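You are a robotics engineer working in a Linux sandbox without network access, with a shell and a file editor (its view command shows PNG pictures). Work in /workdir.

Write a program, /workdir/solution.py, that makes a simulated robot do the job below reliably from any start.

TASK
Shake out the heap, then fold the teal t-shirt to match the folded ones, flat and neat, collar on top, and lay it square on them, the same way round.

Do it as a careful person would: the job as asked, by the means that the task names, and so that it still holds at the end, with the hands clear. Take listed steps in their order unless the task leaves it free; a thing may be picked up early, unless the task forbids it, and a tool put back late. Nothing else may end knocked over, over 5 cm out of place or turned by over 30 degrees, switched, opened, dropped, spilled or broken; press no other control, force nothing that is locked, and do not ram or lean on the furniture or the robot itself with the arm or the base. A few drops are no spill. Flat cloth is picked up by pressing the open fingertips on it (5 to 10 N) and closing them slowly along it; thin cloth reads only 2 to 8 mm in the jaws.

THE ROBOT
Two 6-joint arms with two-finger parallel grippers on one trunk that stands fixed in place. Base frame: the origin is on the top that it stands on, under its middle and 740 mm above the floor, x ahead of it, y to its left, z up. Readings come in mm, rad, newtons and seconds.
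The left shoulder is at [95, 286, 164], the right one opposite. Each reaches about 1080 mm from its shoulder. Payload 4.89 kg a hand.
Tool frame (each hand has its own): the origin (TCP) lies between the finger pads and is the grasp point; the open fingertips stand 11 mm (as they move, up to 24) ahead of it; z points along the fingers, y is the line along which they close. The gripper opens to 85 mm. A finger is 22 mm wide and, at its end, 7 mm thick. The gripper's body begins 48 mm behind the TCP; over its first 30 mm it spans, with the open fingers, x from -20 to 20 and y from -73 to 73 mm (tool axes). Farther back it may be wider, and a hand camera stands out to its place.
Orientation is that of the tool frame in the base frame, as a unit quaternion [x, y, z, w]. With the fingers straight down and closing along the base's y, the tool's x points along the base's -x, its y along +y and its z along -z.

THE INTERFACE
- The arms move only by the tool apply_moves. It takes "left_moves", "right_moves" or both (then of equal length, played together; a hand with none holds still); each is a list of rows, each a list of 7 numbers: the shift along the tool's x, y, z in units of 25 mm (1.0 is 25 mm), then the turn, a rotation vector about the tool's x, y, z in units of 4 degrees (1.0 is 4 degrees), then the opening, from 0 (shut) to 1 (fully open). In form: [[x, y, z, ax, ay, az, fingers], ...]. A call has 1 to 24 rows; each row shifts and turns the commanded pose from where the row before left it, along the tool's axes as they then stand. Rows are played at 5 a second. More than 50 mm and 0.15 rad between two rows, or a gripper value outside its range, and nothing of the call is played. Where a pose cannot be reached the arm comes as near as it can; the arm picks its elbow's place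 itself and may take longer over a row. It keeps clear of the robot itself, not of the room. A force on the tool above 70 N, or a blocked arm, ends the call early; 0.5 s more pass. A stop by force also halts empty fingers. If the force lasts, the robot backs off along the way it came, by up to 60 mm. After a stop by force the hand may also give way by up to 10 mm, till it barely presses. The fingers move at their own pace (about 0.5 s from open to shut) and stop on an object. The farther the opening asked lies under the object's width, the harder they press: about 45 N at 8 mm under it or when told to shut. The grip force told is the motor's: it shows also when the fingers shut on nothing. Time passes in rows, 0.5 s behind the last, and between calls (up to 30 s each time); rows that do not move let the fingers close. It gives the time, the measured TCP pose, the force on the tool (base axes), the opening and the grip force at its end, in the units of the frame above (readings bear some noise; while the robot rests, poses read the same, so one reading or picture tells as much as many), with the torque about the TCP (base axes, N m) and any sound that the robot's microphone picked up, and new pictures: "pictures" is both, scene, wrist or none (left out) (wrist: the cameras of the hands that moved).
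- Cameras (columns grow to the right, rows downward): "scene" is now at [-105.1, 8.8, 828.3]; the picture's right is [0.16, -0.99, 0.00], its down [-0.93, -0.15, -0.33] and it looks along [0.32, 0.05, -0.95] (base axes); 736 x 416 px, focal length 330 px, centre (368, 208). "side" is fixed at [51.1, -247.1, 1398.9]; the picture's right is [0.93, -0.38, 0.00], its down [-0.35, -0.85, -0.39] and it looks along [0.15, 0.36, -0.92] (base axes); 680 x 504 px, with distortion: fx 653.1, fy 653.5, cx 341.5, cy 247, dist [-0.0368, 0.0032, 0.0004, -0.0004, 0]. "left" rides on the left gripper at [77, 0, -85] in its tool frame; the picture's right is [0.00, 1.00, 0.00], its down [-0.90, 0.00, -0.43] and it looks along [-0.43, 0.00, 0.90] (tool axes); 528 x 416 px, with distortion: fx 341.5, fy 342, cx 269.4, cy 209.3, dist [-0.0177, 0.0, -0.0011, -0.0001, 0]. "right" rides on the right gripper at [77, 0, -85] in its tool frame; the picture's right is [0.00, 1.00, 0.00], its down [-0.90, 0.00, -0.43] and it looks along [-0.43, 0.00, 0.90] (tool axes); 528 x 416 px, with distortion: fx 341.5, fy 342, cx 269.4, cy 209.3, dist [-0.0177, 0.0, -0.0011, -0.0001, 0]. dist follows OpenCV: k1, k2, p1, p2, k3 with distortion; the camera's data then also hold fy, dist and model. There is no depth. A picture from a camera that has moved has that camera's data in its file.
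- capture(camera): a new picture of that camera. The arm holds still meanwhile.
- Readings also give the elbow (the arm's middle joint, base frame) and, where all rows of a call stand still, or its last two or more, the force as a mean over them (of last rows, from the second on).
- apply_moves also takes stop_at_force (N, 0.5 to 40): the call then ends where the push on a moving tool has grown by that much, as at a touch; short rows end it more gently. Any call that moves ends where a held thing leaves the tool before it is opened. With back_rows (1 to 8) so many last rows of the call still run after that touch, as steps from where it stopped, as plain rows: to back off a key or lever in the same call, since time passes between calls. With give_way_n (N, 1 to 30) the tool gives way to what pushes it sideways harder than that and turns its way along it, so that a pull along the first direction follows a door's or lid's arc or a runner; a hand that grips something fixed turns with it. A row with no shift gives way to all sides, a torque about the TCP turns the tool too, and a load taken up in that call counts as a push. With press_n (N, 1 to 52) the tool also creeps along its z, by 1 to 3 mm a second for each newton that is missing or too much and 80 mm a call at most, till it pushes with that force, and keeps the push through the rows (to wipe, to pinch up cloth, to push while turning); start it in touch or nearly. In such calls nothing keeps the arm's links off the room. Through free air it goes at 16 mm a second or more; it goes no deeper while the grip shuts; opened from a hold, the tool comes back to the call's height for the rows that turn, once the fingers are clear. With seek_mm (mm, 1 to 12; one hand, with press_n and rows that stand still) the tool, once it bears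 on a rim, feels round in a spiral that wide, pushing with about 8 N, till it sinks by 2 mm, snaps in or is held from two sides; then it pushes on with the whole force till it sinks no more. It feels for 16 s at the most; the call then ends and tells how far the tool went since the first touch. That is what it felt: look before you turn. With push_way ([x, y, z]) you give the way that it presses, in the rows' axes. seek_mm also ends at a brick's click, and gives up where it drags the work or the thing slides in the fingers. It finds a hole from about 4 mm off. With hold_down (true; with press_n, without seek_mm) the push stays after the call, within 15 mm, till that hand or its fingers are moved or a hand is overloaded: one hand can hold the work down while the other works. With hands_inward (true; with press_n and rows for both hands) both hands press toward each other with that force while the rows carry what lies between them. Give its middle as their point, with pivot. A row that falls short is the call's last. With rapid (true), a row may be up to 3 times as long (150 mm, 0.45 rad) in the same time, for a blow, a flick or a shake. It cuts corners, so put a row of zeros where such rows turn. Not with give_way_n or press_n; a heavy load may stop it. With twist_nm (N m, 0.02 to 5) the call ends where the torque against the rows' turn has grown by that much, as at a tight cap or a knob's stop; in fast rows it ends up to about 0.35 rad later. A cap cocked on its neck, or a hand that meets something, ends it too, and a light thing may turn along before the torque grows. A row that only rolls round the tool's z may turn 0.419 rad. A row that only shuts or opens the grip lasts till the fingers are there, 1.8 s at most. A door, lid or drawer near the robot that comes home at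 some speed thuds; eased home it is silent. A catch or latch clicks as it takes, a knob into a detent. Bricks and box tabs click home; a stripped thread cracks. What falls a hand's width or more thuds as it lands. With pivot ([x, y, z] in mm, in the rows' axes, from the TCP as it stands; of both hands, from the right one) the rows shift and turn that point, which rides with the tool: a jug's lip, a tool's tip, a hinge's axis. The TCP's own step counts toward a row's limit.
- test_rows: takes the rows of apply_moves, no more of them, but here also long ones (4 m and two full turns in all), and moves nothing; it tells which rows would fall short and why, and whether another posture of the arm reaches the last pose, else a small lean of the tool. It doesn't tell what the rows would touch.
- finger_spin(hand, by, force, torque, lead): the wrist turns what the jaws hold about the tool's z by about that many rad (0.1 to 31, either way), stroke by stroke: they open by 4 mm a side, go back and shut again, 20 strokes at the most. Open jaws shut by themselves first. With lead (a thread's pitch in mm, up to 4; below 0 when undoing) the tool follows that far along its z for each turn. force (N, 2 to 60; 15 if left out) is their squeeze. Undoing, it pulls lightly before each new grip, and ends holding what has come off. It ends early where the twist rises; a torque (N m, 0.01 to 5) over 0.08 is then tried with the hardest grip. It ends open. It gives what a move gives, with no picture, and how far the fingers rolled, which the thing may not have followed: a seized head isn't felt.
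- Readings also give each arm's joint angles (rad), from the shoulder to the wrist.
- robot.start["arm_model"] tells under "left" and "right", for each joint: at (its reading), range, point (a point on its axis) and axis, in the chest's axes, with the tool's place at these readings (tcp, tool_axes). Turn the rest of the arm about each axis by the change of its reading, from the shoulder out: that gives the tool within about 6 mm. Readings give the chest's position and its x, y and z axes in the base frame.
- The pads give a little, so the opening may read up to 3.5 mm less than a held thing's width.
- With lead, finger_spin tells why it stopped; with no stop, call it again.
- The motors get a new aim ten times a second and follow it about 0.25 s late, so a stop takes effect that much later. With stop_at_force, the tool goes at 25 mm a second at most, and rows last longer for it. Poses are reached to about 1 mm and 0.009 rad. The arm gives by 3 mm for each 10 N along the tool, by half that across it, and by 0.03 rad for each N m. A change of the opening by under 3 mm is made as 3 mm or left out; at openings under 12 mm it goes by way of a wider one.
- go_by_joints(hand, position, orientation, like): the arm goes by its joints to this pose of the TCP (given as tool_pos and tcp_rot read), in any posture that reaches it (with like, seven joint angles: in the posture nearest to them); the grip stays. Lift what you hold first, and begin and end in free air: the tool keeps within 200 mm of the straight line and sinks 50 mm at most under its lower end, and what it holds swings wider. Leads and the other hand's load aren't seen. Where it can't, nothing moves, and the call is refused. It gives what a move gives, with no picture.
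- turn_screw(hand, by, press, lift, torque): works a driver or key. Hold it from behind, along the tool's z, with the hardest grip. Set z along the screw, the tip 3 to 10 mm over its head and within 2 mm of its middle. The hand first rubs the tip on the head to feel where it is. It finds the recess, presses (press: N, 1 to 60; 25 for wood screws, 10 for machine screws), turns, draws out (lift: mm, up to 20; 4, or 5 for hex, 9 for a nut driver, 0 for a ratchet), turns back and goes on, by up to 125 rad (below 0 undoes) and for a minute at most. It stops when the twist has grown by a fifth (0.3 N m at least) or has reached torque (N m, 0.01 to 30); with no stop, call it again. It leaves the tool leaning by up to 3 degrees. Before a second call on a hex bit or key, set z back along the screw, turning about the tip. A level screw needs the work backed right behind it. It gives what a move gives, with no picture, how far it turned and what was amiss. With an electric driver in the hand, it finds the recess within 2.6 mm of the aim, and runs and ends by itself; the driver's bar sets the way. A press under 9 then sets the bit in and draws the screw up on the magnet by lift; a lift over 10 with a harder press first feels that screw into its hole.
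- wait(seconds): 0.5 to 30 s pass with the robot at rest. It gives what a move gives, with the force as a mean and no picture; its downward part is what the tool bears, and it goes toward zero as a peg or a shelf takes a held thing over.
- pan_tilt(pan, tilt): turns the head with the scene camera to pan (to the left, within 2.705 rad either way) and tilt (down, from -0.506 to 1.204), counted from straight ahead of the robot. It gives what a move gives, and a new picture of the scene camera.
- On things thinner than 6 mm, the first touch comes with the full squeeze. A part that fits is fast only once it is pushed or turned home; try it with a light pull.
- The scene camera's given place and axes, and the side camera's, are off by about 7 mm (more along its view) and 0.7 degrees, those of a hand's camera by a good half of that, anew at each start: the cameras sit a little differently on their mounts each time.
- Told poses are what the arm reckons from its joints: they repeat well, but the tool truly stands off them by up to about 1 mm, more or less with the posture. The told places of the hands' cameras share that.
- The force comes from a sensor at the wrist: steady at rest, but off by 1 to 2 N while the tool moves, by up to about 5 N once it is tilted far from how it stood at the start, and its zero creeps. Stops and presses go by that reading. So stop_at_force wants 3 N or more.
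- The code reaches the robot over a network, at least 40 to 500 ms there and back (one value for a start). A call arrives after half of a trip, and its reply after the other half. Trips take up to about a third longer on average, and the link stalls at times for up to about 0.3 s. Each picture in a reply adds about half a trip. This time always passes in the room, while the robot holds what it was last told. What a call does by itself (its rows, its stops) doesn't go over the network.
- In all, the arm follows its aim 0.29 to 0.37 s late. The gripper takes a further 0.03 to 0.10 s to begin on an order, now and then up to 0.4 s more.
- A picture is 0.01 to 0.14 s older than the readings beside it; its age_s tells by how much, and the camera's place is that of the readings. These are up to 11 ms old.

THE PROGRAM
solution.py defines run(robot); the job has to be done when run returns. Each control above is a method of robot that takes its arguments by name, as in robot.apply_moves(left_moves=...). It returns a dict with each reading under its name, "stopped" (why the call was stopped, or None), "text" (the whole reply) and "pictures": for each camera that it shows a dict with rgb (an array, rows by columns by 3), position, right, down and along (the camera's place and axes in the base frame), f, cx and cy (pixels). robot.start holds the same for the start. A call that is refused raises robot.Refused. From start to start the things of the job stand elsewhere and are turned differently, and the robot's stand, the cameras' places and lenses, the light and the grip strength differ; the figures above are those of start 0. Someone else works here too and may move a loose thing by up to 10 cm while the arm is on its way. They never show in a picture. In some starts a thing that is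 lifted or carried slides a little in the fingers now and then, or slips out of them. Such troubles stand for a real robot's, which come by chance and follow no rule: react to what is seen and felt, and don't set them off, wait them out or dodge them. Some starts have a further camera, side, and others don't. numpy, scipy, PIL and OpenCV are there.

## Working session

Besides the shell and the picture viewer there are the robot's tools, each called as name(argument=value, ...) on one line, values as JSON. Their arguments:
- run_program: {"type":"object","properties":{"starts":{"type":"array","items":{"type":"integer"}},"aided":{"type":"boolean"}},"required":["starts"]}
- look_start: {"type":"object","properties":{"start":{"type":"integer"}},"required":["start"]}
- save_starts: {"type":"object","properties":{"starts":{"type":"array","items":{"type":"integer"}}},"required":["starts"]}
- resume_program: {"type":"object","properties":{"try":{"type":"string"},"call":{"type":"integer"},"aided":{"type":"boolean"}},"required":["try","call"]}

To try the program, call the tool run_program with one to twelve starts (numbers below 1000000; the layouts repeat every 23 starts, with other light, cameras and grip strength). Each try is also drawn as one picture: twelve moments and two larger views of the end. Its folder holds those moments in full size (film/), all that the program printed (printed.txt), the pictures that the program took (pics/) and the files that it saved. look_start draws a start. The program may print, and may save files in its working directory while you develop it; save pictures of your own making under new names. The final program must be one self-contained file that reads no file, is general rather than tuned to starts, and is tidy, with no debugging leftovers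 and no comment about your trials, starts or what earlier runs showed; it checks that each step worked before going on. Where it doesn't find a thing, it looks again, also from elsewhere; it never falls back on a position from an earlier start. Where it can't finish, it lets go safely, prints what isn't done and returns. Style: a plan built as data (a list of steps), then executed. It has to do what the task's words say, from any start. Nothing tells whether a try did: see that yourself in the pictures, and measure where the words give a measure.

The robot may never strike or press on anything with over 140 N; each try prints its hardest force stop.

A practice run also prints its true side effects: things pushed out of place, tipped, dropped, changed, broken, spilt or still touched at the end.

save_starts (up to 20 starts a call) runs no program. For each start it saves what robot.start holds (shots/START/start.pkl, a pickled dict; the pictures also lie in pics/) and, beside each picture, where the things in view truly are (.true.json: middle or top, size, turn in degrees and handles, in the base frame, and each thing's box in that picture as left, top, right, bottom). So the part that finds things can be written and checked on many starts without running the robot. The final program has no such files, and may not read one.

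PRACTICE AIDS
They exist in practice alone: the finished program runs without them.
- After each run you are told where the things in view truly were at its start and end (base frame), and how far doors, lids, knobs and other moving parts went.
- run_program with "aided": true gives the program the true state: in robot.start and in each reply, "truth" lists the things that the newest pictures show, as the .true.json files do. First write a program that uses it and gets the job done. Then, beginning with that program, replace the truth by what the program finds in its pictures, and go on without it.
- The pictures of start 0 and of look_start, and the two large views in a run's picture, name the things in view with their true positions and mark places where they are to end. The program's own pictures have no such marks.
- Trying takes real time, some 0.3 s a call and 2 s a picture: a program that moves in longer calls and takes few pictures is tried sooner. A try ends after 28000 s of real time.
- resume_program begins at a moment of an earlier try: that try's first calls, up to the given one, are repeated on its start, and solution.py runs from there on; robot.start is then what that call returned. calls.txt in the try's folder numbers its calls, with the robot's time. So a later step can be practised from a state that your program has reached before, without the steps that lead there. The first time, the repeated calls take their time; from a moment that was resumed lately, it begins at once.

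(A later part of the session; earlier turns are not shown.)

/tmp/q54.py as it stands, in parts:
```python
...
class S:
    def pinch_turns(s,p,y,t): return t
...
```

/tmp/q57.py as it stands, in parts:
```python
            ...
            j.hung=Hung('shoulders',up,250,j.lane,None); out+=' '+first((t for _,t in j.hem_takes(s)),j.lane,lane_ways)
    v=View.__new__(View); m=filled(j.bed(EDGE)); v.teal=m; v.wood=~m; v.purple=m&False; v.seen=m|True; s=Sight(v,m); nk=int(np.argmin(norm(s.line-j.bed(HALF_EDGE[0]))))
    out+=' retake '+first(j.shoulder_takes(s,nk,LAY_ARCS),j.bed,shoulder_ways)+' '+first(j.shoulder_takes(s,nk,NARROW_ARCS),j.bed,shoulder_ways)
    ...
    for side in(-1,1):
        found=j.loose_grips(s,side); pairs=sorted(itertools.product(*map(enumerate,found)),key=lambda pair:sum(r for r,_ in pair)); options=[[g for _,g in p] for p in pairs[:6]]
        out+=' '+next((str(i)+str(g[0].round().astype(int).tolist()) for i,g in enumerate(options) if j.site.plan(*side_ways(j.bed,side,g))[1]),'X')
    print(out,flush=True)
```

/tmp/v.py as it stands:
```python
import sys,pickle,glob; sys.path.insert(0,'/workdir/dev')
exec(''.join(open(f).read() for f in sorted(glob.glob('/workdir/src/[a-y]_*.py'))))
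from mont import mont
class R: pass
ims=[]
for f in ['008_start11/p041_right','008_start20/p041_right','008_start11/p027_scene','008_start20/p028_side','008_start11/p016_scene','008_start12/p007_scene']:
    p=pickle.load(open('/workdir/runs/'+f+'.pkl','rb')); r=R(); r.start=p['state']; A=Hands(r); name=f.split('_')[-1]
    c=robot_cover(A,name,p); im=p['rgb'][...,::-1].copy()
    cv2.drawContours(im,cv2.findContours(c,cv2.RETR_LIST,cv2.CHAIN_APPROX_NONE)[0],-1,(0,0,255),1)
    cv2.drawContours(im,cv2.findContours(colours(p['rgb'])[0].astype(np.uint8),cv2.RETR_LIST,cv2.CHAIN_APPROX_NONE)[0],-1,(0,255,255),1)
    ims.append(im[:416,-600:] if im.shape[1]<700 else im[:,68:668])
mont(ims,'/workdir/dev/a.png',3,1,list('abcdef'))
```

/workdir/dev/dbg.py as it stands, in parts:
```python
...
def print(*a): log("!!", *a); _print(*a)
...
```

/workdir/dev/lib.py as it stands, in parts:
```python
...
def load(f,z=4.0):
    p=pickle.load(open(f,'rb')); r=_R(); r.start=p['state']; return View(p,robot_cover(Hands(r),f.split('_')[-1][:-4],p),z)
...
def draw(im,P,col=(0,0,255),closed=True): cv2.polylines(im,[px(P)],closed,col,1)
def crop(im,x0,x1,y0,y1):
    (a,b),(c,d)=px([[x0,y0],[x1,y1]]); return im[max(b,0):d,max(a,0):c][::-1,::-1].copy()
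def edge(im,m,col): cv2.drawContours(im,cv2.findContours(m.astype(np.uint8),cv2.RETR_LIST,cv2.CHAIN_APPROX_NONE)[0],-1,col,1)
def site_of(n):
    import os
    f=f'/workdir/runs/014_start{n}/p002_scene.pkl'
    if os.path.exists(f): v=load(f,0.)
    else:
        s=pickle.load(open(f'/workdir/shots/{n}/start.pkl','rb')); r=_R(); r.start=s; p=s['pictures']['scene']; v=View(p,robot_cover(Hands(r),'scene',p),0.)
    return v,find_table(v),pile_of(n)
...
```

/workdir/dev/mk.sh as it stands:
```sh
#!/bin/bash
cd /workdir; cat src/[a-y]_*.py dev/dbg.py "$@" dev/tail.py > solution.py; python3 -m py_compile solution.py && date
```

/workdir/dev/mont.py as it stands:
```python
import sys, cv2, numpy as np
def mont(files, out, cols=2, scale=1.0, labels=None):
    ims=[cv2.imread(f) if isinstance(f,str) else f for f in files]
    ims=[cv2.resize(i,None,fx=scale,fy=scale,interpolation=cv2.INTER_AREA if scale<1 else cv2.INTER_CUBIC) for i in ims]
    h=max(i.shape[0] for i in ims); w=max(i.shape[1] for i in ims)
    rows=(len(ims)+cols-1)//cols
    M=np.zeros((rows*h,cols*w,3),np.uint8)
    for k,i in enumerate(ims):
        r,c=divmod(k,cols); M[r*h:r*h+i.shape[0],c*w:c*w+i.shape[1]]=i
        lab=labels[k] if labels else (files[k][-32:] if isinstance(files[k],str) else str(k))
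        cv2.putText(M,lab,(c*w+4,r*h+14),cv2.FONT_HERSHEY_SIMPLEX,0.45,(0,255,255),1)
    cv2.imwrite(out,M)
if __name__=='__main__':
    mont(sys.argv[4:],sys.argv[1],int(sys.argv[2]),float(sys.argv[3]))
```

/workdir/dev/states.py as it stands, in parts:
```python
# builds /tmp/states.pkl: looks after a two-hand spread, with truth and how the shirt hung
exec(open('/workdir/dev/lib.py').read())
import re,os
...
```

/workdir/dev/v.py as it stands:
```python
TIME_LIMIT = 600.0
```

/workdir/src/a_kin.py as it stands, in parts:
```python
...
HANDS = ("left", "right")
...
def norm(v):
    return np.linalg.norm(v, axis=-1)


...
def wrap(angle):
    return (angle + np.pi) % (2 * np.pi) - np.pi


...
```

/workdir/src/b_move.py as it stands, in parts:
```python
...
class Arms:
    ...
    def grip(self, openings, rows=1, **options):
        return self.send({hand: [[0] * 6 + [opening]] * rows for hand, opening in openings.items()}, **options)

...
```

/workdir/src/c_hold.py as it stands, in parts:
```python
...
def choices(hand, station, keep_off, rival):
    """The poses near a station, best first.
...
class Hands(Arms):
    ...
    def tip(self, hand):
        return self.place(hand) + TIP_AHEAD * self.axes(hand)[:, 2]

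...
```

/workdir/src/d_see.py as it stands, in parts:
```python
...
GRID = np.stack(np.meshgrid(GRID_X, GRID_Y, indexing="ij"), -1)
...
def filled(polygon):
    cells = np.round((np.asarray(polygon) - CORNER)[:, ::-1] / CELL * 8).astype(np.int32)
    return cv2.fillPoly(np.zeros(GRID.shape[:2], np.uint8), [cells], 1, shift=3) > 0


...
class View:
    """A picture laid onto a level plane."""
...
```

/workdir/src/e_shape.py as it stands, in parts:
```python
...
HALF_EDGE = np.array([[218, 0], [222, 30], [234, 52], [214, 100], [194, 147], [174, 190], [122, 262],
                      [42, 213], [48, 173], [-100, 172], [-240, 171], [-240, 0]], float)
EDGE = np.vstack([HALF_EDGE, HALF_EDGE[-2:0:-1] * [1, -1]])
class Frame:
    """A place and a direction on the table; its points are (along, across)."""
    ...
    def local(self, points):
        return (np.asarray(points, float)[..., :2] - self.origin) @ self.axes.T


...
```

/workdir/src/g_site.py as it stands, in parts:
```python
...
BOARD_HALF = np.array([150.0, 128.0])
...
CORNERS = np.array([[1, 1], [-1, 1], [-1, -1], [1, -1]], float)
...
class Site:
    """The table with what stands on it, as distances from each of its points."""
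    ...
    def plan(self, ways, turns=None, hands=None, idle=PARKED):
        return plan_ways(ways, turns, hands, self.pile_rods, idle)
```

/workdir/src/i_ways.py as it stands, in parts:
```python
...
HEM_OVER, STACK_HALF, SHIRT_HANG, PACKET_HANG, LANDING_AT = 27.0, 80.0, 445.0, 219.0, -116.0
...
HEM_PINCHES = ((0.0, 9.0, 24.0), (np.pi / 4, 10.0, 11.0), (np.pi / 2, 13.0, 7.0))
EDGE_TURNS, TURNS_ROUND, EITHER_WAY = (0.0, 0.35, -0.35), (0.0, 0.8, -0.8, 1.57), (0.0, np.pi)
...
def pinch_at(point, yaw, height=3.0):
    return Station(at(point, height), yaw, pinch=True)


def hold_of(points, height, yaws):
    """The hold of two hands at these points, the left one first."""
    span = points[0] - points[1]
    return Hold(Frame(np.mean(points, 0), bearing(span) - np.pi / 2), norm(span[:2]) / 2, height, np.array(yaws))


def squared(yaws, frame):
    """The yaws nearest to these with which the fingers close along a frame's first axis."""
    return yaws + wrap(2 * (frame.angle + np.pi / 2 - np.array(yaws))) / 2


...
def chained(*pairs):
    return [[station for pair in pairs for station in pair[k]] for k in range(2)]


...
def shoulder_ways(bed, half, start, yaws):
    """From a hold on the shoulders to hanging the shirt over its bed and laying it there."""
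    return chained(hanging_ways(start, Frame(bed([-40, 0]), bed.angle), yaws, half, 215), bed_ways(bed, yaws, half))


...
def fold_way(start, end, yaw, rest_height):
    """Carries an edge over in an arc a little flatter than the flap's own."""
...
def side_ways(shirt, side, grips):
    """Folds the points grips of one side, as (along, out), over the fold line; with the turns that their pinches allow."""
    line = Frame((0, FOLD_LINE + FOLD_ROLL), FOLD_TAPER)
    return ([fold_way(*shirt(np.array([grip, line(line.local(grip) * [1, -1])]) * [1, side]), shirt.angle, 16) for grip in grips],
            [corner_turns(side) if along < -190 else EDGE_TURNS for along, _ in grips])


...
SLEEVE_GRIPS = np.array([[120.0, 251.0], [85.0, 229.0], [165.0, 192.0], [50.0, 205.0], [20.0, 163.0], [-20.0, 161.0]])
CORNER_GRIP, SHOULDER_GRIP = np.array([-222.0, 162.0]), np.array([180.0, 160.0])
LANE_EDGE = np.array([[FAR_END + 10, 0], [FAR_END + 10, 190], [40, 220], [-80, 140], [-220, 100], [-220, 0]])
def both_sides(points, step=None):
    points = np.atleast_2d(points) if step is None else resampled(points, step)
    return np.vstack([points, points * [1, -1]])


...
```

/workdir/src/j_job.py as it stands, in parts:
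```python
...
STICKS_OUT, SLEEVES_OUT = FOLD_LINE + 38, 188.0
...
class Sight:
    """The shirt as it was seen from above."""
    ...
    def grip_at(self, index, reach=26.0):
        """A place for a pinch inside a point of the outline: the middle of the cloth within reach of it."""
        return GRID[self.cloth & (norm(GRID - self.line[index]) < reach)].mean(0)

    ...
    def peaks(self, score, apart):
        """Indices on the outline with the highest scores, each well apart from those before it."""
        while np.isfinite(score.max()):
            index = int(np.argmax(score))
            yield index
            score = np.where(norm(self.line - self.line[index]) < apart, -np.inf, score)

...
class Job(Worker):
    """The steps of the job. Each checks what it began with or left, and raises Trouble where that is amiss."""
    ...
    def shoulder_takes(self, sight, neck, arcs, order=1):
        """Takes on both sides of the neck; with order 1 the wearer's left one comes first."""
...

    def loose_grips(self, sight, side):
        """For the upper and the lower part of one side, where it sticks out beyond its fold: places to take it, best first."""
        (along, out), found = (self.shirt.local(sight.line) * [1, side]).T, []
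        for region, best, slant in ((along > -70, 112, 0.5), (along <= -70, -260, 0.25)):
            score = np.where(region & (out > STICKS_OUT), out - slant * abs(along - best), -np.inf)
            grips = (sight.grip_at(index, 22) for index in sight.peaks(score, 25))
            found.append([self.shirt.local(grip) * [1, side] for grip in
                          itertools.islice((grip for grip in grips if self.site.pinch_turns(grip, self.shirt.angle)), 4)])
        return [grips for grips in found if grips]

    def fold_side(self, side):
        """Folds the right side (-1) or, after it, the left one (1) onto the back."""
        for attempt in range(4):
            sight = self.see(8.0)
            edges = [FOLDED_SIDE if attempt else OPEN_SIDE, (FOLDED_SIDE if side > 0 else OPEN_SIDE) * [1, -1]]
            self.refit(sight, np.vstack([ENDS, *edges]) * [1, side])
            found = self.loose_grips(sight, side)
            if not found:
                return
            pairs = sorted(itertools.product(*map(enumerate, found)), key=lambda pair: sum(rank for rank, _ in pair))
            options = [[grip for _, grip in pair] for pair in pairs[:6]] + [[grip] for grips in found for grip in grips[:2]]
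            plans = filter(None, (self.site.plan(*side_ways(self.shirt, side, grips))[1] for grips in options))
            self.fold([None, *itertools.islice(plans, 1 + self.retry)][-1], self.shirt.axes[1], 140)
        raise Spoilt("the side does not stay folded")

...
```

```bash
cd /workdir; cat > /tmp/q59.py <<'E'
exec(open('/workdir/dev/lib.py').read())
n=int(sys.argv[1]); v,table,pile=site_of(n); aside,lane,bed,trail=[Frame(*x) for x in pickle.load(open(f'/tmp/places{n}.pkl','rb'))]; site=Site(table,aside)
print('bed',bed.origin,np.degrees(bed.angle),'pile',aside.origin,np.degrees(aside.angle))
j=Job.__new__(Job); j.site=site; j.shirt=bed
w=View.__new__(View); m=filled(bed(EDGE)); w.teal=m; w.wood=~m; w.purple=m&False; w.seen=m|True; s=Sight(w,m)
for side in (-1,1):
    for g in SLEEVE_GRIPS:
        print(side,g,bed(g*[1,side]).round(),site.pinch_turns(bed(g*[1,side]),bed.angle),round(site.plan(*side_ways(bed,side,[g,CORNER_GRIP]))[0],1),round(site.plan(*side_ways(bed,side,[g]))[0],1))
    print([[g.round().tolist() for g in gs] for gs in j.loose_grips(s,side)])
im=v.rgb[...,::-1].copy(); draw(im,bed(EDGE)); draw(im,aside(CORNERS*BOARD_HALF),(255,0,0)); edge(im,site.free>0,(0,255,0)); draw(im,lane(np.vstack([LANE_EDGE,LANE_EDGE[::-1]*[1,-1]])),(0,255,255))
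cv2.imwrite(f'/workdir/dev/a{n}.png',crop(im,-200,750,-700,700))
E
export OMP_NUM_THREADS=1; (python3 /tmp/q59.py 6 > /tmp/o5.txt &  python3 /tmp/q59.py 22 > /tmp/o0.txt; wait); cat /tmp/o5.txt /tmp/o0.txt
```

```text
bed [294. 190.] 220.0 pile [ 168. -214.] -191.0
-1 [120. 251.] [ 41. 305.] [0.0] 100.0 100.0
-1 [ 85. 229.] [ 82. 311.] [0.0] 100.0 100.0
-1 [165. 192.] [ 44. 231.] [0.0] 2.8 0.4
-1 [ 50. 205.] [124. 315.] [0.0] 100.0 100.0
-1 [ 20. 163.] [174. 302.] [0.0] 100.0 3.0
-1 [-20. 161.] [206. 326.] [0.0] 100.0 100.0
[[[116.0, 247.0], [97.0, 236.0], [129.0, 237.0], [75.0, 222.0]], [[-230.0, 162.0], [-211.0, 163.0], [-185.0, 163.0], [-159.0, 163.0]]]
1 [120. 251.] [363. -79.] [0.0] 3.8 0.4
1 [ 85. 229.] [376. -40.] [0.0] 2.9 0.9
1 [165. 192.] [291. -63.] [0.0] 2.2 0.5
1 [ 50. 205.] [387.   1.] [0.0] 2.4 1.1
1 [ 20. 163.] [383.  52.] [0.0] 1.2 0.9
1 [-20. 161.] [413.  80.] [0.0] 2.3 0.8
[[[117.0, 249.0], [100.0, 238.0], [129.0, 236.0], [78.0, 224.0]], [[-230.0, 161.0], [-211.0, 162.0], [-185.0, 162.0], [-159.0, 163.0]]]
bed [294. 190.] 215.0 pile [ 182. -212.] -188.0
-1 [120. 251.] [ 52. 327.] [] 100.0 100.0
-1 [ 85. 229.] [ 93. 329.] [] 100.0 100.0
-1 [165. 192.] [ 49. 253.] [0.0] 2.8 1.1
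-1 [ 50. 205.] [135. 329.] [0.0] 100.0 100.0
-1 [ 20. 163.] [184. 312.] [0.0] 100.0 100.0
-1 [-20. 161.] [218. 333.] [0.0] 6.8 2.9
[[[130.0, 235.0], [147.0, 214.0], [59.0, 212.0], [161.0, 194.0]], [[-229.0, 162.0], [-210.0, 163.0], [-185.0, 163.0], [-158.0, 163.0]]]
1 [120. 251.] [340. -84.] [] 100.0 0.7
1 [ 85. 229.] [356. -46.] [0.0] 4.4 1.1
1 [165. 192.] [269. -62.] [0.0] 2.0 0.5
1 [ 50. 205.] [371.  -7.] [0.0] 2.3 1.4
1 [ 20. 163.] [371.  45.] [0.0] 1.2 0.9
1 [-20. 161.] [403.  70.] [0.0] 2.0 0.7
[[[101.0, 238.0], [78.0, 225.0], [145.0, 215.0], [58.0, 212.0]], [[-230.0, 161.0], [-211.0, 162.0], [-185.0, 162.0], [-159.0, 162.0]]]<string>:594: RuntimeWarning: overflow encountered in multiply
<string>:594: RuntimeWarning: overflow encountered in multiply
```

View /workdir/dev/a6.png

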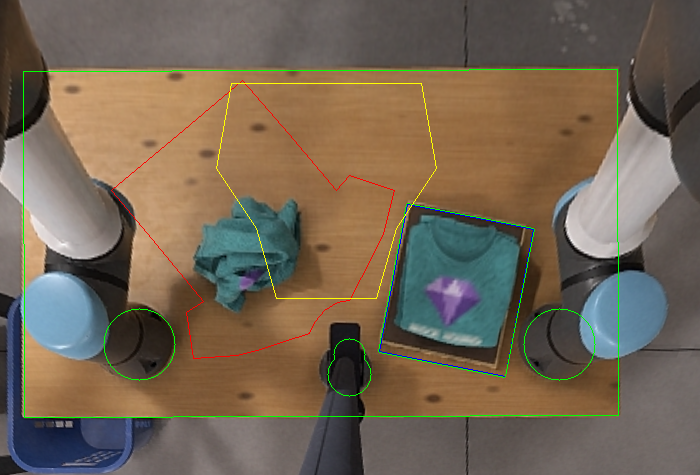

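```bash
cd /workdir; python3 - <<'E'
p='src/j_job.py'; s=open(p).read()
old=s[s.index("    def loose_grips"):s.index("    def fold_side")]
new='''    def fold_grips(self, sight, side):
        """Where to take what sticks out beyond the fold on one side, best first: at the sleeve and the hem, or at one of them."""
        (along, out), found = (self.shirt.local(sight.line) * [1, side]).T, []
        for region, best, slant, count in ((along > -70, 112, 0.5, 7), (along <= -70, -260, 0.25, 3)):
            score = np.where(region & (out > STICKS_OUT), out - slant * abs(along - best), -np.inf)
            grips = (sight.grip_at(index, 22) for index in sight.peaks(score, 28))
            grips = itertools.islice((grip for grip in grips if self.site.pinch_turns(grip, self.shirt.angle)), count)
            found.append([(rank / count, self.shirt.local(grip) * [1, side]) for rank, grip in enumerate(grips)])
        pairs = sorted(itertools.product(*found), key=lambda pair: pair[0][0] + pair[1][0])
        return [[grip for _, grip in pair] for pair in pairs] + [[grip] for grips in found for _, grip in grips]

'''
s=s.replace(old,new)
old=s[s.index("            found = self.loose_grips(sight, side)"):s.index("            plans = filter(None, (self.site.plan(*side_ways")]
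s=s.replace(old,'''            options = self.fold_grips(sight, side)
            if not options:
                return
''')
open(p,'w').write(s)
p='/tmp/q57.py'; s=open(p).read()
old=s[s.index("        found=j.loose_grips"):s.index("        out+=' '+next((str(i)+str(g[0]")]
s=s.replace(old,"        options=j.fold_grips(s,side)\n").replace("str(g[0].round().astype(int).tolist())","str(np.round(g).astype(int).tolist())").replace("v.seen=m|True","v.seen=norm(GRID)<900")
open(p,'w').write(s)
E
grep -n "loose_grips" -r dev/*.py src | head; rm -f /tmp/places*.pkl; export OMP_NUM_THREADS=1; (python3 /tmp/q57.py 0 1 2 3 4 5 6 7 8 9 10 > /tmp/o5.txt 2>&1 &  python3 /tmp/q57.py 11 12 13 14 15 16 17 18 19 20 21 22 > /tmp/o0.txt 2>&1; wait); cat /tmp/o5.txt /tmp/o0.txt
```

```text
 0 aside [0. 0.] lane [264.  88.] 25 bed [288.  64.] -55 t34 | lay 0 0 0 wide 1 hem 0 0L 0 0L retake 0 X bedhem X bedwide 0 folds 0[[119, 248], [-229, 162]] 0[[118, 248], [-229, 161]]
 1 aside [0. 0.] lane [228. -80.] -20 bed [ 240. -206.] -29 t18 | lay 0 0 0 wide 1 hem 0 0L 0 0L retake X X bedhem 0 bedwide X folds 9[[54, 207], [-230, 162]] 0[[117, 248], [-229, 162]]
 2 aside [ -0. 120.] lane [270. 112.] 29 bed [276.  58.] -50 t45 | lay 0 0 0 wide 1 hem 0 0L 0 0L retake 0 X bedhem X bedwide 0 folds 1[[94, 235], [-230, 162]] 0[[117, 249], [-230, 161]]
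 3 aside [  0. 120.] lane [258.  88.] 25 bed [294.  76.] -55 t39 | lay 0 0 0 wide 1 hem 0 0L 0 0L retake 0 X bedhem X bedwide 0 folds 0[[119, 248], [-229, 162]] 3[[118, 248], [-207, 162]]
 4 aside [0. 0.] lane [306. -68.] -20 bed [348. -74.] -10 t14 | lay 0 0 0 wide 1 hem 0 0L 0 0L retake 0 0 bedhem 0 bedwide 0 folds 0[[118, 249], [-230, 161]] 0[[119, 248], [-230, 162]]
 5 aside [0. 0.] lane [ 264. -110.] -20 bed [ 288. -170.] -20 t21 | lay 0 0 0 wide 1 hem 0 0L 0 0L retake 0 X bedhem 0 bedwide 0 folds 0[[119, 248], [-230, 161]] 0[[118, 248], [-206, 162]]
 6 aside [0. 0.] lane [372.  46.] 0 bed [294. 190.] 220 t42 | lay 0 0 0 wide 0 hem 0L 0 0L 0 retake 0 0 bedhem 0 bedwide 1 folds 6[[148, 212], [-230, 162]] 0[[117, 249], [-230, 161]]
 7 aside [  0. 120.] lane [246.  76.] 25 bed [270.  40.] -55 t40 | lay 0 0 0 wide 1 hem 0 0L 0 0L retake X X bedhem X bedwide 0 folds 0[[119, 248], [-229, 162]] 0[[149, 210], [-229, 161]]
 8 aside [0. 0.] lane [186.  34.] 10 bed [276.  46.] -55 t44 | lay 0 0 0 wide 1 hem 0 0L 0 0L retake 0 X bedhem 0L bedwide 0 folds 0[[119, 248], [-229, 162]] 0[[118, 248], [-229, 161]]
 9 aside [-0. 60.] lane [288.  88.] -50 bed [294.  70.] -55 t50 | lay 0 0 0 wide 1 hem 0 0L 0 0L retake 0 X bedhem X bedwide 0 folds 0[[119, 248], [-229, 162]] 0[[118, 248], [-229, 161]]
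10 aside [ -0. 240.] lane [312. 124.] -40 bed [312. 124.] -29 t29 | lay 0 0 0 wide 1 hem 0 0L 0 0L retake 0 X bedhem 0L bedwide 0 folds 0[[118, 249], [-230, 162]] 0[[117, 248], [-229, 162]]
11 aside [0. 0.] lane [330.  -2.] -5 bed [348. -26.] -5 t15 | lay 0 0 0 wide 1 hem 0 0L 0 0L retake 0 0 bedhem 0 bedwide 0 folds 0[[116, 248], [-230, 162]] 0[[118, 248], [-230, 163]]
12 aside [0. 0.] lane [372. -32.] -14 bed [372. -56.] -14 t15 | lay 0 0 0 wide 1 hem 0 0L 0 0L retake 0 0 bedhem 0 bedwide 0 folds 0[[117, 247], [-230, 161]] 0[[119, 249], [-231, 162]]
13 aside [0. 0.] lane [270. -50.] -10 bed [ 282. -164.] -20 t36 | lay 0 0 0 wide 1 hem 0 0L 0 0L retake X X bedhem 0 bedwide 0 folds 0[[119, 248], [-230, 161]] 0[[118, 248], [-229, 161]]
14 aside [0. 0.] lane [354.  -2.] -10 bed [372. -26.] -5 t12 | lay 0 0 0 wide 1 hem 0 0L 0 0L retake 0 0 bedhem 0 bedwide 0 folds 0[[116, 248], [-230, 162]] 0[[118, 248], [-230, 163]]
15 aside [ -0. 180.] lane [234.  70.] 20 bed [312.  70.] -50 t45 | lay 0 0 0 wide 1 hem 0 0L 0 0L retake 0 0 bedhem X bedwide 0 folds 0[[117, 248], [-230, 162]] 0[[117, 249], [-230, 161]]
16 aside [0. 0.] lane [342. -32.] -5 bed [348. -56.] -10 t17 | lay 0 0 0 wide 1 hem 0 0L 0 0L retake 0 0 bedhem 0 bedwide 0 folds 0[[118, 249], [-230, 161]] 0[[119, 248], [-230, 162]]
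17 aside [ -0. 240.] lane [270.  94.] 25 bed [300.  70.] -45 t42 | lay 0 0 0 wide 1 hem 0 0L 0 0L retake 0 0 bedhem X bedwide 0 folds 0[[119, 248], [-228, 162]] 0[[117, 249], [-229, 162]]
18 aside [0. 0.] lane [300. -20.] 0 bed [ 282. -164.] -20 t30 | lay 0 0 0 wide 1 hem 0 0L 0 0L retake X X bedhem 0 bedwide 0 folds 0[[119, 248], [-230, 161]] 0[[118, 248], [-229, 161]]
19 aside [ -0. 180.] lane [264.  94.] 25 bed [300.  82.] -50 t48 | lay 0 0 0 wide 1 hem 0 0L 0 0L retake 0 0 bedhem X bedwide 0 folds 0[[117, 248], [-230, 162]] 3[[97, 237], [-206, 162]]
20 aside [0. 0.] lane [354.  -8.] -5 bed [366. -26.] 0 t13 | lay 0 0 0 wide 1 hem 0 0L 0 0L retake 0 0 bedhem 0 bedwide 0 folds 0[[117, 248], [-230, 161]] 0[[117, 248], [-230, 163]]
21 aside [0. 0.] lane [330. -38.] -5 bed [342. -56.] -10 t16 | lay 0 0 0 wide 1 hem 0 0L 0 0L retake 0 0 bedhem 0 bedwide 0 folds 0[[118, 249], [-230, 161]] 0[[119, 248], [-230, 162]]
22 aside [0. 0.] lane [348.  64.] 5 bed [294. 190.] 215 t38 | lay 0 0 0 wide 0 hem 0L 0 0L 0 retake 0 0 bedhem 0 bedwide 1 folds 4[[166, 186], [-229, 162]] 1[[71, 220], [-230, 161]]
```

```bash
cd /workdir; cat > /tmp/q60.py <<'E'
exec(open('/workdir/dev/lib.py').read())
for n in map(int,sys.argv[1:]):
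  v,table,pile=site_of(n); aside,lane,bed,trail=[Frame(*x) for x in pickle.load(open(f'/tmp/places{n}.pkl','rb'))]; site=Site(table,aside)
  j=Job.__new__(Job); j.site=site; j.shirt=bed
  w=View.__new__(View); m=filled(bed(EDGE)); w.teal=m; w.wood=~m; w.purple=m&False; w.seen=norm(GRID)<900; s=Sight(w,m); nk=int(np.argmin(norm(s.line-bed(HALF_EDGE[0]))))
  for take in j.shoulder_takes(s,nk,(180,160,145,130)):
    grips,yaws,turns,_=take; start=hold_of(grips,130,yaws); sq=squared(yaws,start.frame)
    ways=chained([[pinch_at(g,y)] for g,y in zip(grips,yaws)],shoulder_ways(bed,start.half,start,sq+wrap(bed.angle-start.frame.angle)))
    print(n,round(start.half),np.degrees(yaws).round(),np.degrees(sq).round(),'prefix',[round(site.plan([w[:k] for w in ways],turns,HANDS)[0],1) for k in range(2,len(ways[0])+1)],flush=True)
E
export OMP_NUM_THREADS=1; (python3 /tmp/q60.py 13 1 > /tmp/o5.txt &  python3 /tmp/q60.py 0 7 > /tmp/o0.txt; wait); cat /tmp/o5.txt /tmp/o0.txt
```

```text
1 118 [83. 35.] [60. 60.] prefix [0.3, 0.4, 0.7, 1.2, 1.7, 1.8, 3.4, 3.7, 100.0, 100.0, 100.0]
0 164 [59.  9.] [35. 35.] prefix [0.3, 0.3, 0.3, 0.3, 0.5, 6.4, 7.1, 7.2, 7.2, 7.2, 7.2]
```

```bash
cd /workdir; cat dev/dbg.py dev/tail.py; cat dev/mock.py | head -120
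```

```text
import time as _time, pickle as _pickle, os as _os, re as _re, sys as _sys
_T0 = _time.time(); _LOG = open("log.txt", "w"); _N = [0]
START = int(_re.findall(r"start(\d+)", _os.getcwd() + "start11")[0])
def log(*a):
    _print(*[np.round(x, 1).tolist() if isinstance(x, np.ndarray) else round(x, 2) if isinstance(x, float) else x for x in a], file=_LOG, flush=True)
_print = print
def print(*a): log("!!", *a); _print(*a)
_call = Arms.call
def _fr(f): return None if f is None else (*f.origin.tolist(), f.angle)
def _logged(self, control, **arguments):
    r = _call(self, control, **arguments); _N[0] += 1
    f = _sys._getframe(1); names = []
    while f and f.f_code.co_name != "run":
        if f.f_code.co_name not in ("send", "play", "<module>", "picture", "<dictcomp>", "<listcomp>", "<lambda>", "go", "view", "wrapped"): names.append(f.f_code.co_name)
        f = f.f_back
    s = f"#{_N[0]} t={r['clock']:.1f} real={_time.time()-_T0:.0f} cpu={_time.process_time():.0f} {arguments.get('camera','')} {'<'.join(names)}"
    if control != "capture":
        for h in HANDS:
            if h + "_moves" in arguments or control == "wait":
                s += f" | {h[0]} {np.round(self.tip(h)).astype(int).tolist()} F{r[h+'_ft_force']} w{r[h+'_width']}"
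    if r["stopped"]: s += " STOP " + r["stopped"][:70]
    for l in r.get("text", "").splitlines():
        if "out of reach" in l: s += " SHORT " + l[:10] + l[l.find("(row"):]
    if "SHORT" in s or (r["stopped"] and "stop_at_force" not in arguments): s += f" Q {self.joints('left').round(2).tolist()} {self.joints('right').round(2).tolist()}"
    log(s)
    for c, p in (r.get("pictures") or {}).items():
        site = getattr(self, "site", None)
        _pickle.dump(dict(p, names=names, frames={k: _fr(getattr(self, k, None)) for k in ("lane", "bed", "shirt", "trail")}, pile=site and _fr(site.pile),
                          state={k: v for k, v in r.items() if k not in ("pictures", "text")}), open(f"p{_N[0]:03d}_{c}.pkl", "wb"))
    t = truth(r)
    if t and r.get("pictures"): log("     truth", t["own_corners"], "neck", t["neck"], "open", t["lies_open"], "top", t["top_z"])
    return r
Arms.call = _logged
def truth(r, name="teal t-shirt"):
    T = r.get("truth") or []
    for t in (T if isinstance(T, list) else T["things"]):
        if t["name"] == name: return t

def _watch(owner, name, show):
    inner = owner[name] if isinstance(owner, dict) else getattr(owner, name)
    def wrapped(*a, **k):
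        r = inner(*a, **k); log("    ", name, show(r, *a)); return r
    owner.__setitem__(name, wrapped) if isinstance(owner, dict) else setattr(owner, name, wrapped)
_watch(globals(), "find_neck", lambda r, line, e=None: f"{line[r[0]].round()} misfit {r[1]:.1f} expected {e is not None and e.round()} area {cv2.contourArea(line.astype(np.float32))/1e3:.0f}")
_watch(globals(), "choose_bed", lambda r, site: r and (r.origin, round(np.degrees(r.angle))))
_watch(globals(), "choose_trail", lambda r, *a: r and (r.origin, round(np.degrees(r.angle))))
_watch(globals(), "choose_lane", lambda r, site: r and (r.origin, round(np.degrees(r.angle))))
_watch(globals(), "plan_lift", lambda r, site, take, *a: (take.grips.round().tolist(), r and (r[0] and list(r[0]), True)))
_watch(globals(), "find_hem", lambda r, line, f: f"{line[r[1]].round()} misfit {r[0]:.1f} half {r[2]}")
_watch(globals(), "fit_box", lambda r, *a: f"{r[0].origin.round()} {np.degrees(r[0].angle):.0f} size {(2*r[1]).round()} out {r[2].max():.0f} in {r[2].min():.0f}")
_watch(globals(), "measure_pile", lambda r, *a: r and (r.origin.round().tolist(), round(np.degrees(r.angle), 1)))
_watch(Job, "flatness", lambda r, *a: np.round(r, 3).tolist())
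_watch(Job, "neatness", lambda r, *a: np.round(r, 2).tolist())
_watch(Job, "hang", lambda r, *a: round(r))
_watch(Job, "spread_once", lambda r, job, *a: f"hung {job.hung.by} {job.hung.half and round(job.hung.half)} guesses {job.guesses}")
_watch(Job, "survey", lambda r, job, *a: f"home {job.home.origin.round()} aside {job.aside.round()} offset {job.home.local(job.aside).round()}")
_watch(Job, "move_board", lambda r, job, goal, *a: f"goal {goal.round()} now {job.site.pile.origin.round()} {np.degrees(job.site.pile.angle):.1f} home {np.degrees(job.home.angle):.1f}")

_run = run
def run(robot):
    try:
        _run(robot)
    except Exception:
        import traceback
        log(traceback.format_exc()); print("EXC", traceback.format_exc().strip().splitlines()[-1])
"""Stand-in for the robot with painted pictures: checks control flow and that calls are well formed."""
import os, runpy, time
exec(open('/workdir/dev/lib.py').read())
def texture(f):
    v=load(f); m=max(blobs(solid(v)),key=lambda b:area(b&(norm(GRID-[380,-60])<200))); return v.rgb,m
class Mock:
    class Refused(Exception): pass
    def __init__(s, n):
        s.start=pickle.load(open(f'/workdir/shots/{n}/start.pkl','rb')); s.st=dict(s.start); s.eyes=Eyes(s)
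        v,table,s.pile=site_of(n); s.bg=np.where((table>0)[...,None],np.uint8([170,125,80]),np.uint8([130,125,125]))
        m=solid(v)&~filled(s.pile(CORNERS*(PILE_HALF+45)))&(table>0); s.cloth=[(blobs(m)[0],(50,125,125))]
        s.D=texture('/workdir/runs/012_start14/p025_right.pkl'); s.sides=set(); s.cam=dict(s.start['pictures']['scene']); s.cpu=time.process_time()
    def out(s,**k): return {**s.st,'pictures':{},'stopped':None,**k}
    def frames(s):
        f=sys._getframe(); d={}
        while f: d.setdefault(f.f_code.co_name,f.f_locals); f=f.f_back
        return d
    def released(s):
        d=s.frames(); job=d['run']['job']; T=(50,125,125)
        if 'lay_line' in d:
            F=job.trail; s.cloth=[(filled(F([[-235,0],[-100,50],[100,70],[235,0],[0,-60]]))&(job.site.posts>0),T)]
        elif 'spread_once' in d:
            F=Frame(job.lane([-35,0]),job.lane.angle); m=filled(F(EDGE*[1,1])); P=F.local(GRID); m&=(P[...,0]>-130)&(job.site.posts>0)
            s.cloth=[(m,T)]+([(filled(F(GEM+[GEM_AT,0])),(120,70,170))] if int(os.environ.get('UP',1)) else [])
        elif 'lay_flat' in d: s.F=Frame(job.bed.origin+[4,-6],job.bed.angle+.03); s.sides=set(); s.cloth=[(filled(s.F(EDGE)),T)]
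        elif 'fold_side' in d:
            s.sides.add(d['fold_side']['side']); E=EDGE.copy(); E[:,1]=np.clip(E[:,1],-107 if -1 in s.sides else -999,107 if 1 in s.sides else 999); s.cloth=[(filled(s.F(E)),T)]
        elif 'fold_half' in d: s.cloth=[(filled(s.F(CORNERS*[117,107]+[117,0])),T)]
        elif 'stack' in d: s.cloth=[]
    def apply_moves(s,**k):
        lim=3 if k.get('rapid') else 1; opened=False; pushing='push' in s.frames() and 'stop_at_force' in k; part=0.45 if 'stop_at_force' in k and not pushing else 1
        for h in HANDS:
            rows=k.get(h+'_moves')
            if not rows: continue
            assert len(rows)<=24
            p0=p=np.array(s.st[h+'_tool_pos'],float); R=Rotation.from_quat(s.st[h+'_tcp_rot']).as_matrix()
            for r in rows:
                r=np.array(r); assert norm(r[:3])*25<=50*lim and np.radians(norm(r[3:6])*4)<=0.15*lim and 0<=r[6]<=1, r
                p=p+R@r[:3]*25*part; R=R@spin(np.radians(r[3:6]*4)*part)
            q=inverse(h,p,R)[0]; opened|=s.st[h+'_width']<10 and rows[-1][6]>0
            s.st.update({h+'_tool_pos':p.tolist(),h+'_tcp_rot':Rotation.from_matrix(R).as_quat().tolist(),h+'_joint angles':np.insert(q,2,0).tolist(),h+'_width':max(4.5,85*rows[-1][6])})
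            n=len(rows)
            if pushing and k['stop_at_force']==30:
                mv=(p-p0)[:2]; s.pile=Frame(s.pile.origin+mv*(1-19/norm(mv)),s.pile.angle+0.03)
        s.st['clock']+=0.7+0.2*n
        if opened: s.released()
        return s.out(stopped='force' if 'stop_at_force' in k and not pushing else None)
    def render(s,cam):
        d=s.frames()
        top=s.bg.copy()
        for m,c in s.cloth: top[m]=c[m] if np.ndim(c)==3 else c
        pile=np.zeros_like(top); pile[filled(s.pile(CORNERS*PILE_HALF))]=(50,125,125); pile[filled(s.pile(GEM*[-1,1]+[35,0]))]=(120,70,170)
        h,w=cam['rgb'].shape[:2]; u,v=np.meshgrid(np.arange(w),np.arange(h)); cam={**cam,'dist':[0.]*5,'fy':cam['f']}
        ray=np.asarray(cam['along'])+((u-cam['cx'])/cam['f'])[...,None]*cam['right']+((v-cam['cy'])/cam['f'])[...,None]*cam['down']
        def at_z(im,z):
            P=cam['position']+ray*((z-cam['position'][2])/np.minimum(ray[...,2],-1e-3))[...,None]; c=((P[...,:2]-CORNER)/CELL).astype(np.float32)
            return cv2.remap(im,c[...,1],c[...,0],cv2.INTER_NEAREST)
        a,b=at_z(top,4),at_z(pile,45); cam['rgb']=np.where(b.any(-1,keepdims=True),b,a); return cam
    def capture(s,camera):
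        m=s.eyes.mounts[camera]; p=np.array(s.st[camera+'_tool_pos']); R=Rotation.from_quat(s.st[camera+'_tcp_rot']).as_matrix()
        return s.out(pictures={camera:s.render({**m,'position':p+R@m['position'],**{k:R@m[k] for k in ('right','down','along')}})})
    def pan_tilt(s,pan,tilt):
        s.st['clock']+=1.4; a=np.array([np.cos(pan)*np.cos(tilt),np.sin(pan)*np.cos(tilt),-np.sin(tilt)]); r=np.array([np.sin(pan),-np.cos(pan),0])
        return s.out(pictures={'scene':s.render({**s.cam,'position':np.array(s.cam['position']),'along':a,'right':r,'down':np.cross(a,r)})})
    def wait(s,seconds): s.st['clock']+=seconds; return s.out()
if __name__=='__main__':
  for n in map(int,sys.argv[1:]):
    d=f'/tmp/mock/m_start{n}'; os.system(f'rm -rf {d}'); os.makedirs(d); os.chdir(d); t=time.process_time(); M=Mock(n)
    runpy.run_path('/workdir/solution.py')['run'](M)
    print('==',n,'clock %.0f cpu %.0f'%(M.st['clock'],time.process_time()-t),flush=True)
```

```bash
cd /workdir; export OMP_NUM_THREADS=1; dev/mk.sh dev/v.py; (UP=0 timeout 550 python3 dev/mock.py 1 13 7 > /tmp/o5.txt 2>&1 &  (UP=1 timeout 280 python3 dev/mock.py 6; UP=1 timeout 270 python3 dev/mock.py 5) > /tmp/o0.txt 2>&1; wait); cat /tmp/o5.txt /tmp/o0.txt; grep -hE "spread_once hung|^!!|flatness|neatness \[|fit_box|Error" /tmp/mock/m_start{1,13,7,6,5}/log.txt | cut -c1-160 | head -70
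```

```text
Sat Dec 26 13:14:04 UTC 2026
== 1 clock 161 cpu 28
== 13 clock 158 cpu 33
== 7 clock 176 cpu 81
fold it in half: the arms have no room to take the cloth there
fold it in half: the arms have no room to take the cloth there
fold it in half: the arms have no room to take the cloth there
fold it in half: the arms have no room to take the cloth there
fold it in half: the arms have no room to take the cloth there
fold it in half: the arms have no room to take the cloth there
fold it in half: the arms have no room to take the cloth there
fold it in half: the arms have no room to take the cloth there
fold it in half: the arms have no room to take the cloth there
fold it in half: the arms have no room to take the cloth there
fold it in half: the arms have no room to take the cloth there
fold it in half: the arms have no room to take the cloth there
fold it in half: the arms have no room to take the cloth there
fold it in half: the arms have no room to take the cloth there
fold it in half: the arms have no room to take the cloth there
Not done: spread it out; lay it face down; check that it lies flat; fold the right side in; fold the left side in; fold it in half; lay it on the pile; check it on the pile; push the pile back
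== 6 clock 611 cpu 91
spread it out: the time is up
Not done: spread it out; lay it face down; check that it lies flat; fold the right side in; fold the left side in; fold it in half; lay it on the pile; check it on the pile; push the pile back
== 5 clock 609 cpu 41
     spread_once hung ends 238 guesses 1
     flatness [1.631, 1.364, 1.448, 0.0, 260.263]
     fit_box [ 243. -208.] -28 size [460. 213.] out 9 in -9
     fit_box [ 353. -267.] -28 size [225. 209.] out 1 in -2
     fit_box [312. 256.] 12 size [237. 208.] out 1 in -3
     neatness [-97.91, -0.31, 0.0, -2.4, 1.13]
     spread_once hung ends 240 guesses 1
     flatness [1.739, 1.349, 1.936, 0.0, 258.564]
     fit_box [ 302. -103.] -8 size [460. 213.] out 10 in -9
     fit_box [ 425. -121.] -8 size [228. 209.] out 1 in -2
     fit_box [358. 317.] 349 size [237. 208.] out 1 in -2
     neatness [-98.06, -6.34, 0.04, -2.17, 0.93]
     spread_once hung ends 239 guesses 1
     flatness [1.408, 1.147, 2.47, 0.0, 246.5]
     fit_box [269.  41.] -53 size [461. 211.] out 10 in -9
     fit_box [343. -60.] -53 size [228. 207.] out 1 in -2
     fit_box [566. 249.] 299 size [238. 206.] out 1 in -3
     neatness [-97.38, -4.33, 0.02, -2.27, 1.04]
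     spread_once hung ends 238 guesses 1
     flatness [1.882, 1.488, 1.746, 0.0, 258.913]
     fit_box [311. 183.] 222 size [461. 212.] out 9 in -9
!! fold it in half: the arms have no room to take the cloth there
     fit_box [311. 183.] 222 size [461. 212.] out 9 in -9
!! fold it in half: the arms have no room to take the cloth there
     fit_box [311. 183.] 222 size [461. 212.] out 9 in -9
!! fold it in half: the arms have no room to take the cloth there
     spread_once hung ends 238 guesses 1
     flatness [1.898, 1.411, 1.775, 0.0, 259.544]
     fit_box [311. 183.] 222 size [460. 212.] out 9 in -9
!! fold it in half: the arms have no room to take the cloth there
     fit_box [311. 183.] 222 size [460. 212.] out 9 in -9
!! fold it in half: the arms have no room to take the cloth there
     fit_box [311. 183.] 222 size [460. 212.] out 9 in -9
!! fold it in half: the arms have no room to take the cloth there
     spread_once hung ends 238 guesses 1
     flatness [1.943, 1.484, 1.746, 0.0, 258.931]
     fit_box [311. 183.] 222 size [461. 212.] out 9 in -9
!! fold it in half: the arms have no room to take the cloth there
     fit_box [311. 183.] 222 size [461. 212.] out 9 in -9
!! fold it in half: the arms have no room to take the cloth there
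     fit_box [311. 183.] 222 size [461. 212.] out 9 in -9
!! fold it in half: the arms have no room to take the cloth there
     spread_once hung ends 238 guesses 1
     flatness [1.91, 1.422, 1.841, 0.0, 259.075]
     fit_box [311. 183.] 222 size [461. 212.] out 9 in -9
!! fold it in half: the arms have no room to take the cloth there
     fit_box [311. 183.] 222 size [461. 212.] out 9 in -9
!! fold it in half: the arms have no room to take the cloth there
     fit_box [311. 183.] 222 size [461. 212.] out 9 in -9
!! fold it in half: the arms have no room to take the cloth there
     spread_once hung ends 238 guesses 1
     flatness [1.897, 1.478, 1.778, 0.0, 259.586]
     fit_box [311. 183.] 222 size [461. 212.] out 9 in -9
!! fold it in half: the arms have no room to take the cloth there
     fit_box [311. 183.] 222 size [461. 212.] out 9 in -9
!! fold it in half: the arms have no room to take the cloth there
     fit_box [311. 183.] 222 size [461. 212.] out 9 in -9
!! fold it in half: the arms have no room to take the cloth there
!! Not done: spread it out; lay it face down; check that it lies flat; fold the right side in; fold the left side in; fold it in half; lay it on the pile; check
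     spread_once hung ends 239 guesses 1
     spread_once hung shoulders 238 guesses 1
     spread_once hung shoulders 239 guesses 1
     spread_once hung shoulders 239 guesses 1
     spread_once hung shoulders 239 guesses 1
     spread_once hung shoulders 238 guesses 1
     spread_once hung shoulders 239 guesses 1
     spread_once hung shoulders 239 guesses 1
     spread_once hung shoulders 238 guesses 1
     spread_once hung shoulders 239 guesses 1
     spread_once hung shoulders 239 guesses 1
```

```bash
cd /workdir; grep -E "choose_|survey home" /tmp/mock/m_start6/log.txt; cat > /tmp/q61.py <<'E'
exec(open('/workdir/dev/lib.py').read())
v,table,pile=site_of(6); site=Site(table,pile); shirt=Frame((311,183),np.radians(222))
def way(corner, turn, along, inward, top=230):
    side = np.sign(corner[1]); grip = corner + [along, -side * inward]
    return fold_way(shirt(grip), shirt([top + HEM_OVER - along, grip[1]]), shirt.angle + np.pi / 2 - side * turn, 26)
cs=both_sides([-230.,106.])
for p in HEM_PINCHES:
    ways=[way(c,*p) for c in cs]
    print(p,[round(site.plan([w[:k] for w in ways])[0],1) for k in range(2,7)],'single',[round(site.plan([w[k:k+1]*2 for w in ways],[EITHER_WAY]*2)[0],1) for k in range(6)])
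    for w in ways:
        for hand in HANDS: print('  ',hand,[[len(choices(hand,s._replace(yaw=s.yaw+f),site.pile_rods,np.array([2000,0,0])).costs) for s in w] for f in (0,np.pi)],[s.tip.round().tolist() for s in w[-2:]])
E
python3 /tmp/q61.py
```

```text
     choose_lane (array([348.,  52.]), 5)
     choose_bed (array([300., 184.]), 220)
     choose_trail (array([396.,  16.]), -70)
(0.0, 9.0, 24.0) [0.5, 0.7, 0.9, 100.0, 100.0] single [0.7, 0.4, 0.3, 0.3, 100.0, 100.0]
   left [[11, 99, 99, 87, 20, 37], [11, 76, 65, 57, 14, 31]] [[182.0, -44.0, 26.0], [163.0, -61.0, 91.0]]
   right [[11, 78, 99, 81, 21, 21], [11, 78, 99, 81, 27, 41]] [[182.0, -44.0, 26.0], [163.0, -61.0, 91.0]]
   left [[9, 87, 83, 66, 0, 0], [9, 80, 58, 41, 0, 0]] [[72.0, 78.0, 26.0], [53.0, 61.0, 91.0]]
   right [[7, 57, 92, 49, 0, 0], [7, 57, 93, 50, 0, 0]] [[72.0, 78.0, 26.0], [53.0, 61.0, 91.0]]
(0.7853981633974483, 10.0, 11.0) [0.3, 0.6, 0.8, 100.0, 100.0] single [0.0, 0.3, 0.3, 0.1, 2.9, 100.0]
   left [[11, 99, 98, 86, 32, 48], [11, 99, 95, 61, 18, 33]] [[191.0, -53.0, 26.0], [172.0, -70.0, 91.0]]
   right [[8, 59, 71, 62, 24, 22], [8, 81, 99, 87, 33, 41]] [[191.0, -53.0, 26.0], [172.0, -70.0, 91.0]]
   left [[8, 87, 78, 65, 0, 0], [5, 59, 56, 62, 1, 0]] [[64.0, 88.0, 26.0], [45.0, 72.0, 91.0]]
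   right [[5, 54, 93, 46, 1, 0], [5, 53, 92, 47, 2, 0]] [[64.0, 88.0, 26.0], [45.0, 72.0, 91.0]]
(1.5707963267948966, 13.0, 7.0) [0.5, 0.6, 0.6, 2.1, 3.7] single [0.6, 0.1, 0.1, 0.1, 2.0, 2.5]
   left [[11, 83, 96, 87, 28, 51], [11, 99, 99, 87, 25, 50]] [[196.0, -54.0, 26.0], [177.0, -71.0, 91.0]]
   right [[0, 56, 66, 57, 19, 27], [7, 84, 99, 87, 30, 41]] [[196.0, -54.0, 26.0], [177.0, -71.0, 91.0]]
   left [[9, 87, 78, 55, 1, 0], [6, 59, 73, 63, 7, 2]] [[63.0, 93.0, 26.0], [45.0, 77.0, 91.0]]
   right [[6, 54, 93, 43, 2, 0], [3, 33, 60, 33, 4, 0]] [[63.0, 93.0, 26.0], [45.0, 77.0, 91.0]]
```

```bash
cd /workdir; cat > /tmp/q62.py <<'E'
exec(open('/workdir/dev/lib.py').read())
for d in sorted(glob.glob('runs/02[0-3]_*')):
    last=None
    for f in sorted(glob.glob(d+'/p*.pkl')):
        p=pickle.load(open(f,'rb'))
        if any(n in p['names'] for n in('fold_side','fold_half','stack')) and p['frames'].get('shirt'):
            b,s=p['frames']['bed'],p['frames']['shirt']; B=Frame(b[:2],b[2])
            print(d[5:],f[-14:],[n for n in p['names'] if n in('fold_side','fold_half','stack')],B.local(np.array(s[:2])).round(),round(np.degrees(wrap(s[2]-b[2])),1))
E
python3 /tmp/q62.py | awk '{k=$1 $4 $5 $6 $7; if(k!=l)print; l=k}' | head -60
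```

```text
020_start106 p012_right.pkl ['fold_side'] [ 23. -13.] 1.0
020_start106 p020_right.pkl ['fold_side'] [ 19. -10.] 1.1
021_start106 p012_right.pkl ['fold_side'] [ 22. -13.] 1.0
021_start106 p020_right.pkl ['fold_side'] [ 24. -10.] 1.1
022_start123 p102_right.pkl ['fold_side'] [2. 5.] 1.2
022_start123 /p110_left.pkl ['fold_side'] [ 5. -9.] -0.8
022_start123 /p118_left.pkl ['stack'] [-8. -6.] -0.8
022_start133 /p086_left.pkl ['fold_side'] [7. 1.] 0.6
022_start133 /p094_left.pkl ['fold_side'] [-3.  3.] 0.8
022_start133 /p102_left.pkl ['stack'] [-15.   0.] 0.5
023_start143 p122_right.pkl ['fold_side'] [  3. -20.] 3.2
023_start143 p130_right.pkl ['fold_side'] [ -1. -31.] 1.4
023_start143 p204_right.pkl ['fold_side'] [  3. -24.] 4.3
023_start143 p212_right.pkl ['fold_side'] [  5. -30.] 2.7
023_start148 /p096_left.pkl ['fold_side'] [-0. -7.] 3.5
023_start148 /p104_left.pkl ['fold_side'] [ -6. -10.] 3.8
023_start148 /p112_left.pkl ['stack'] [-16.  -7.] 2.3
023_start160 /p093_left.pkl ['fold_side'] [-10.  -6.] 1.7
023_start160 /p099_left.pkl ['fold_side'] [ -2. -10.] 1.8
023_start160 /p107_left.pkl ['fold_side'] [-20. -13.] 1.7
```

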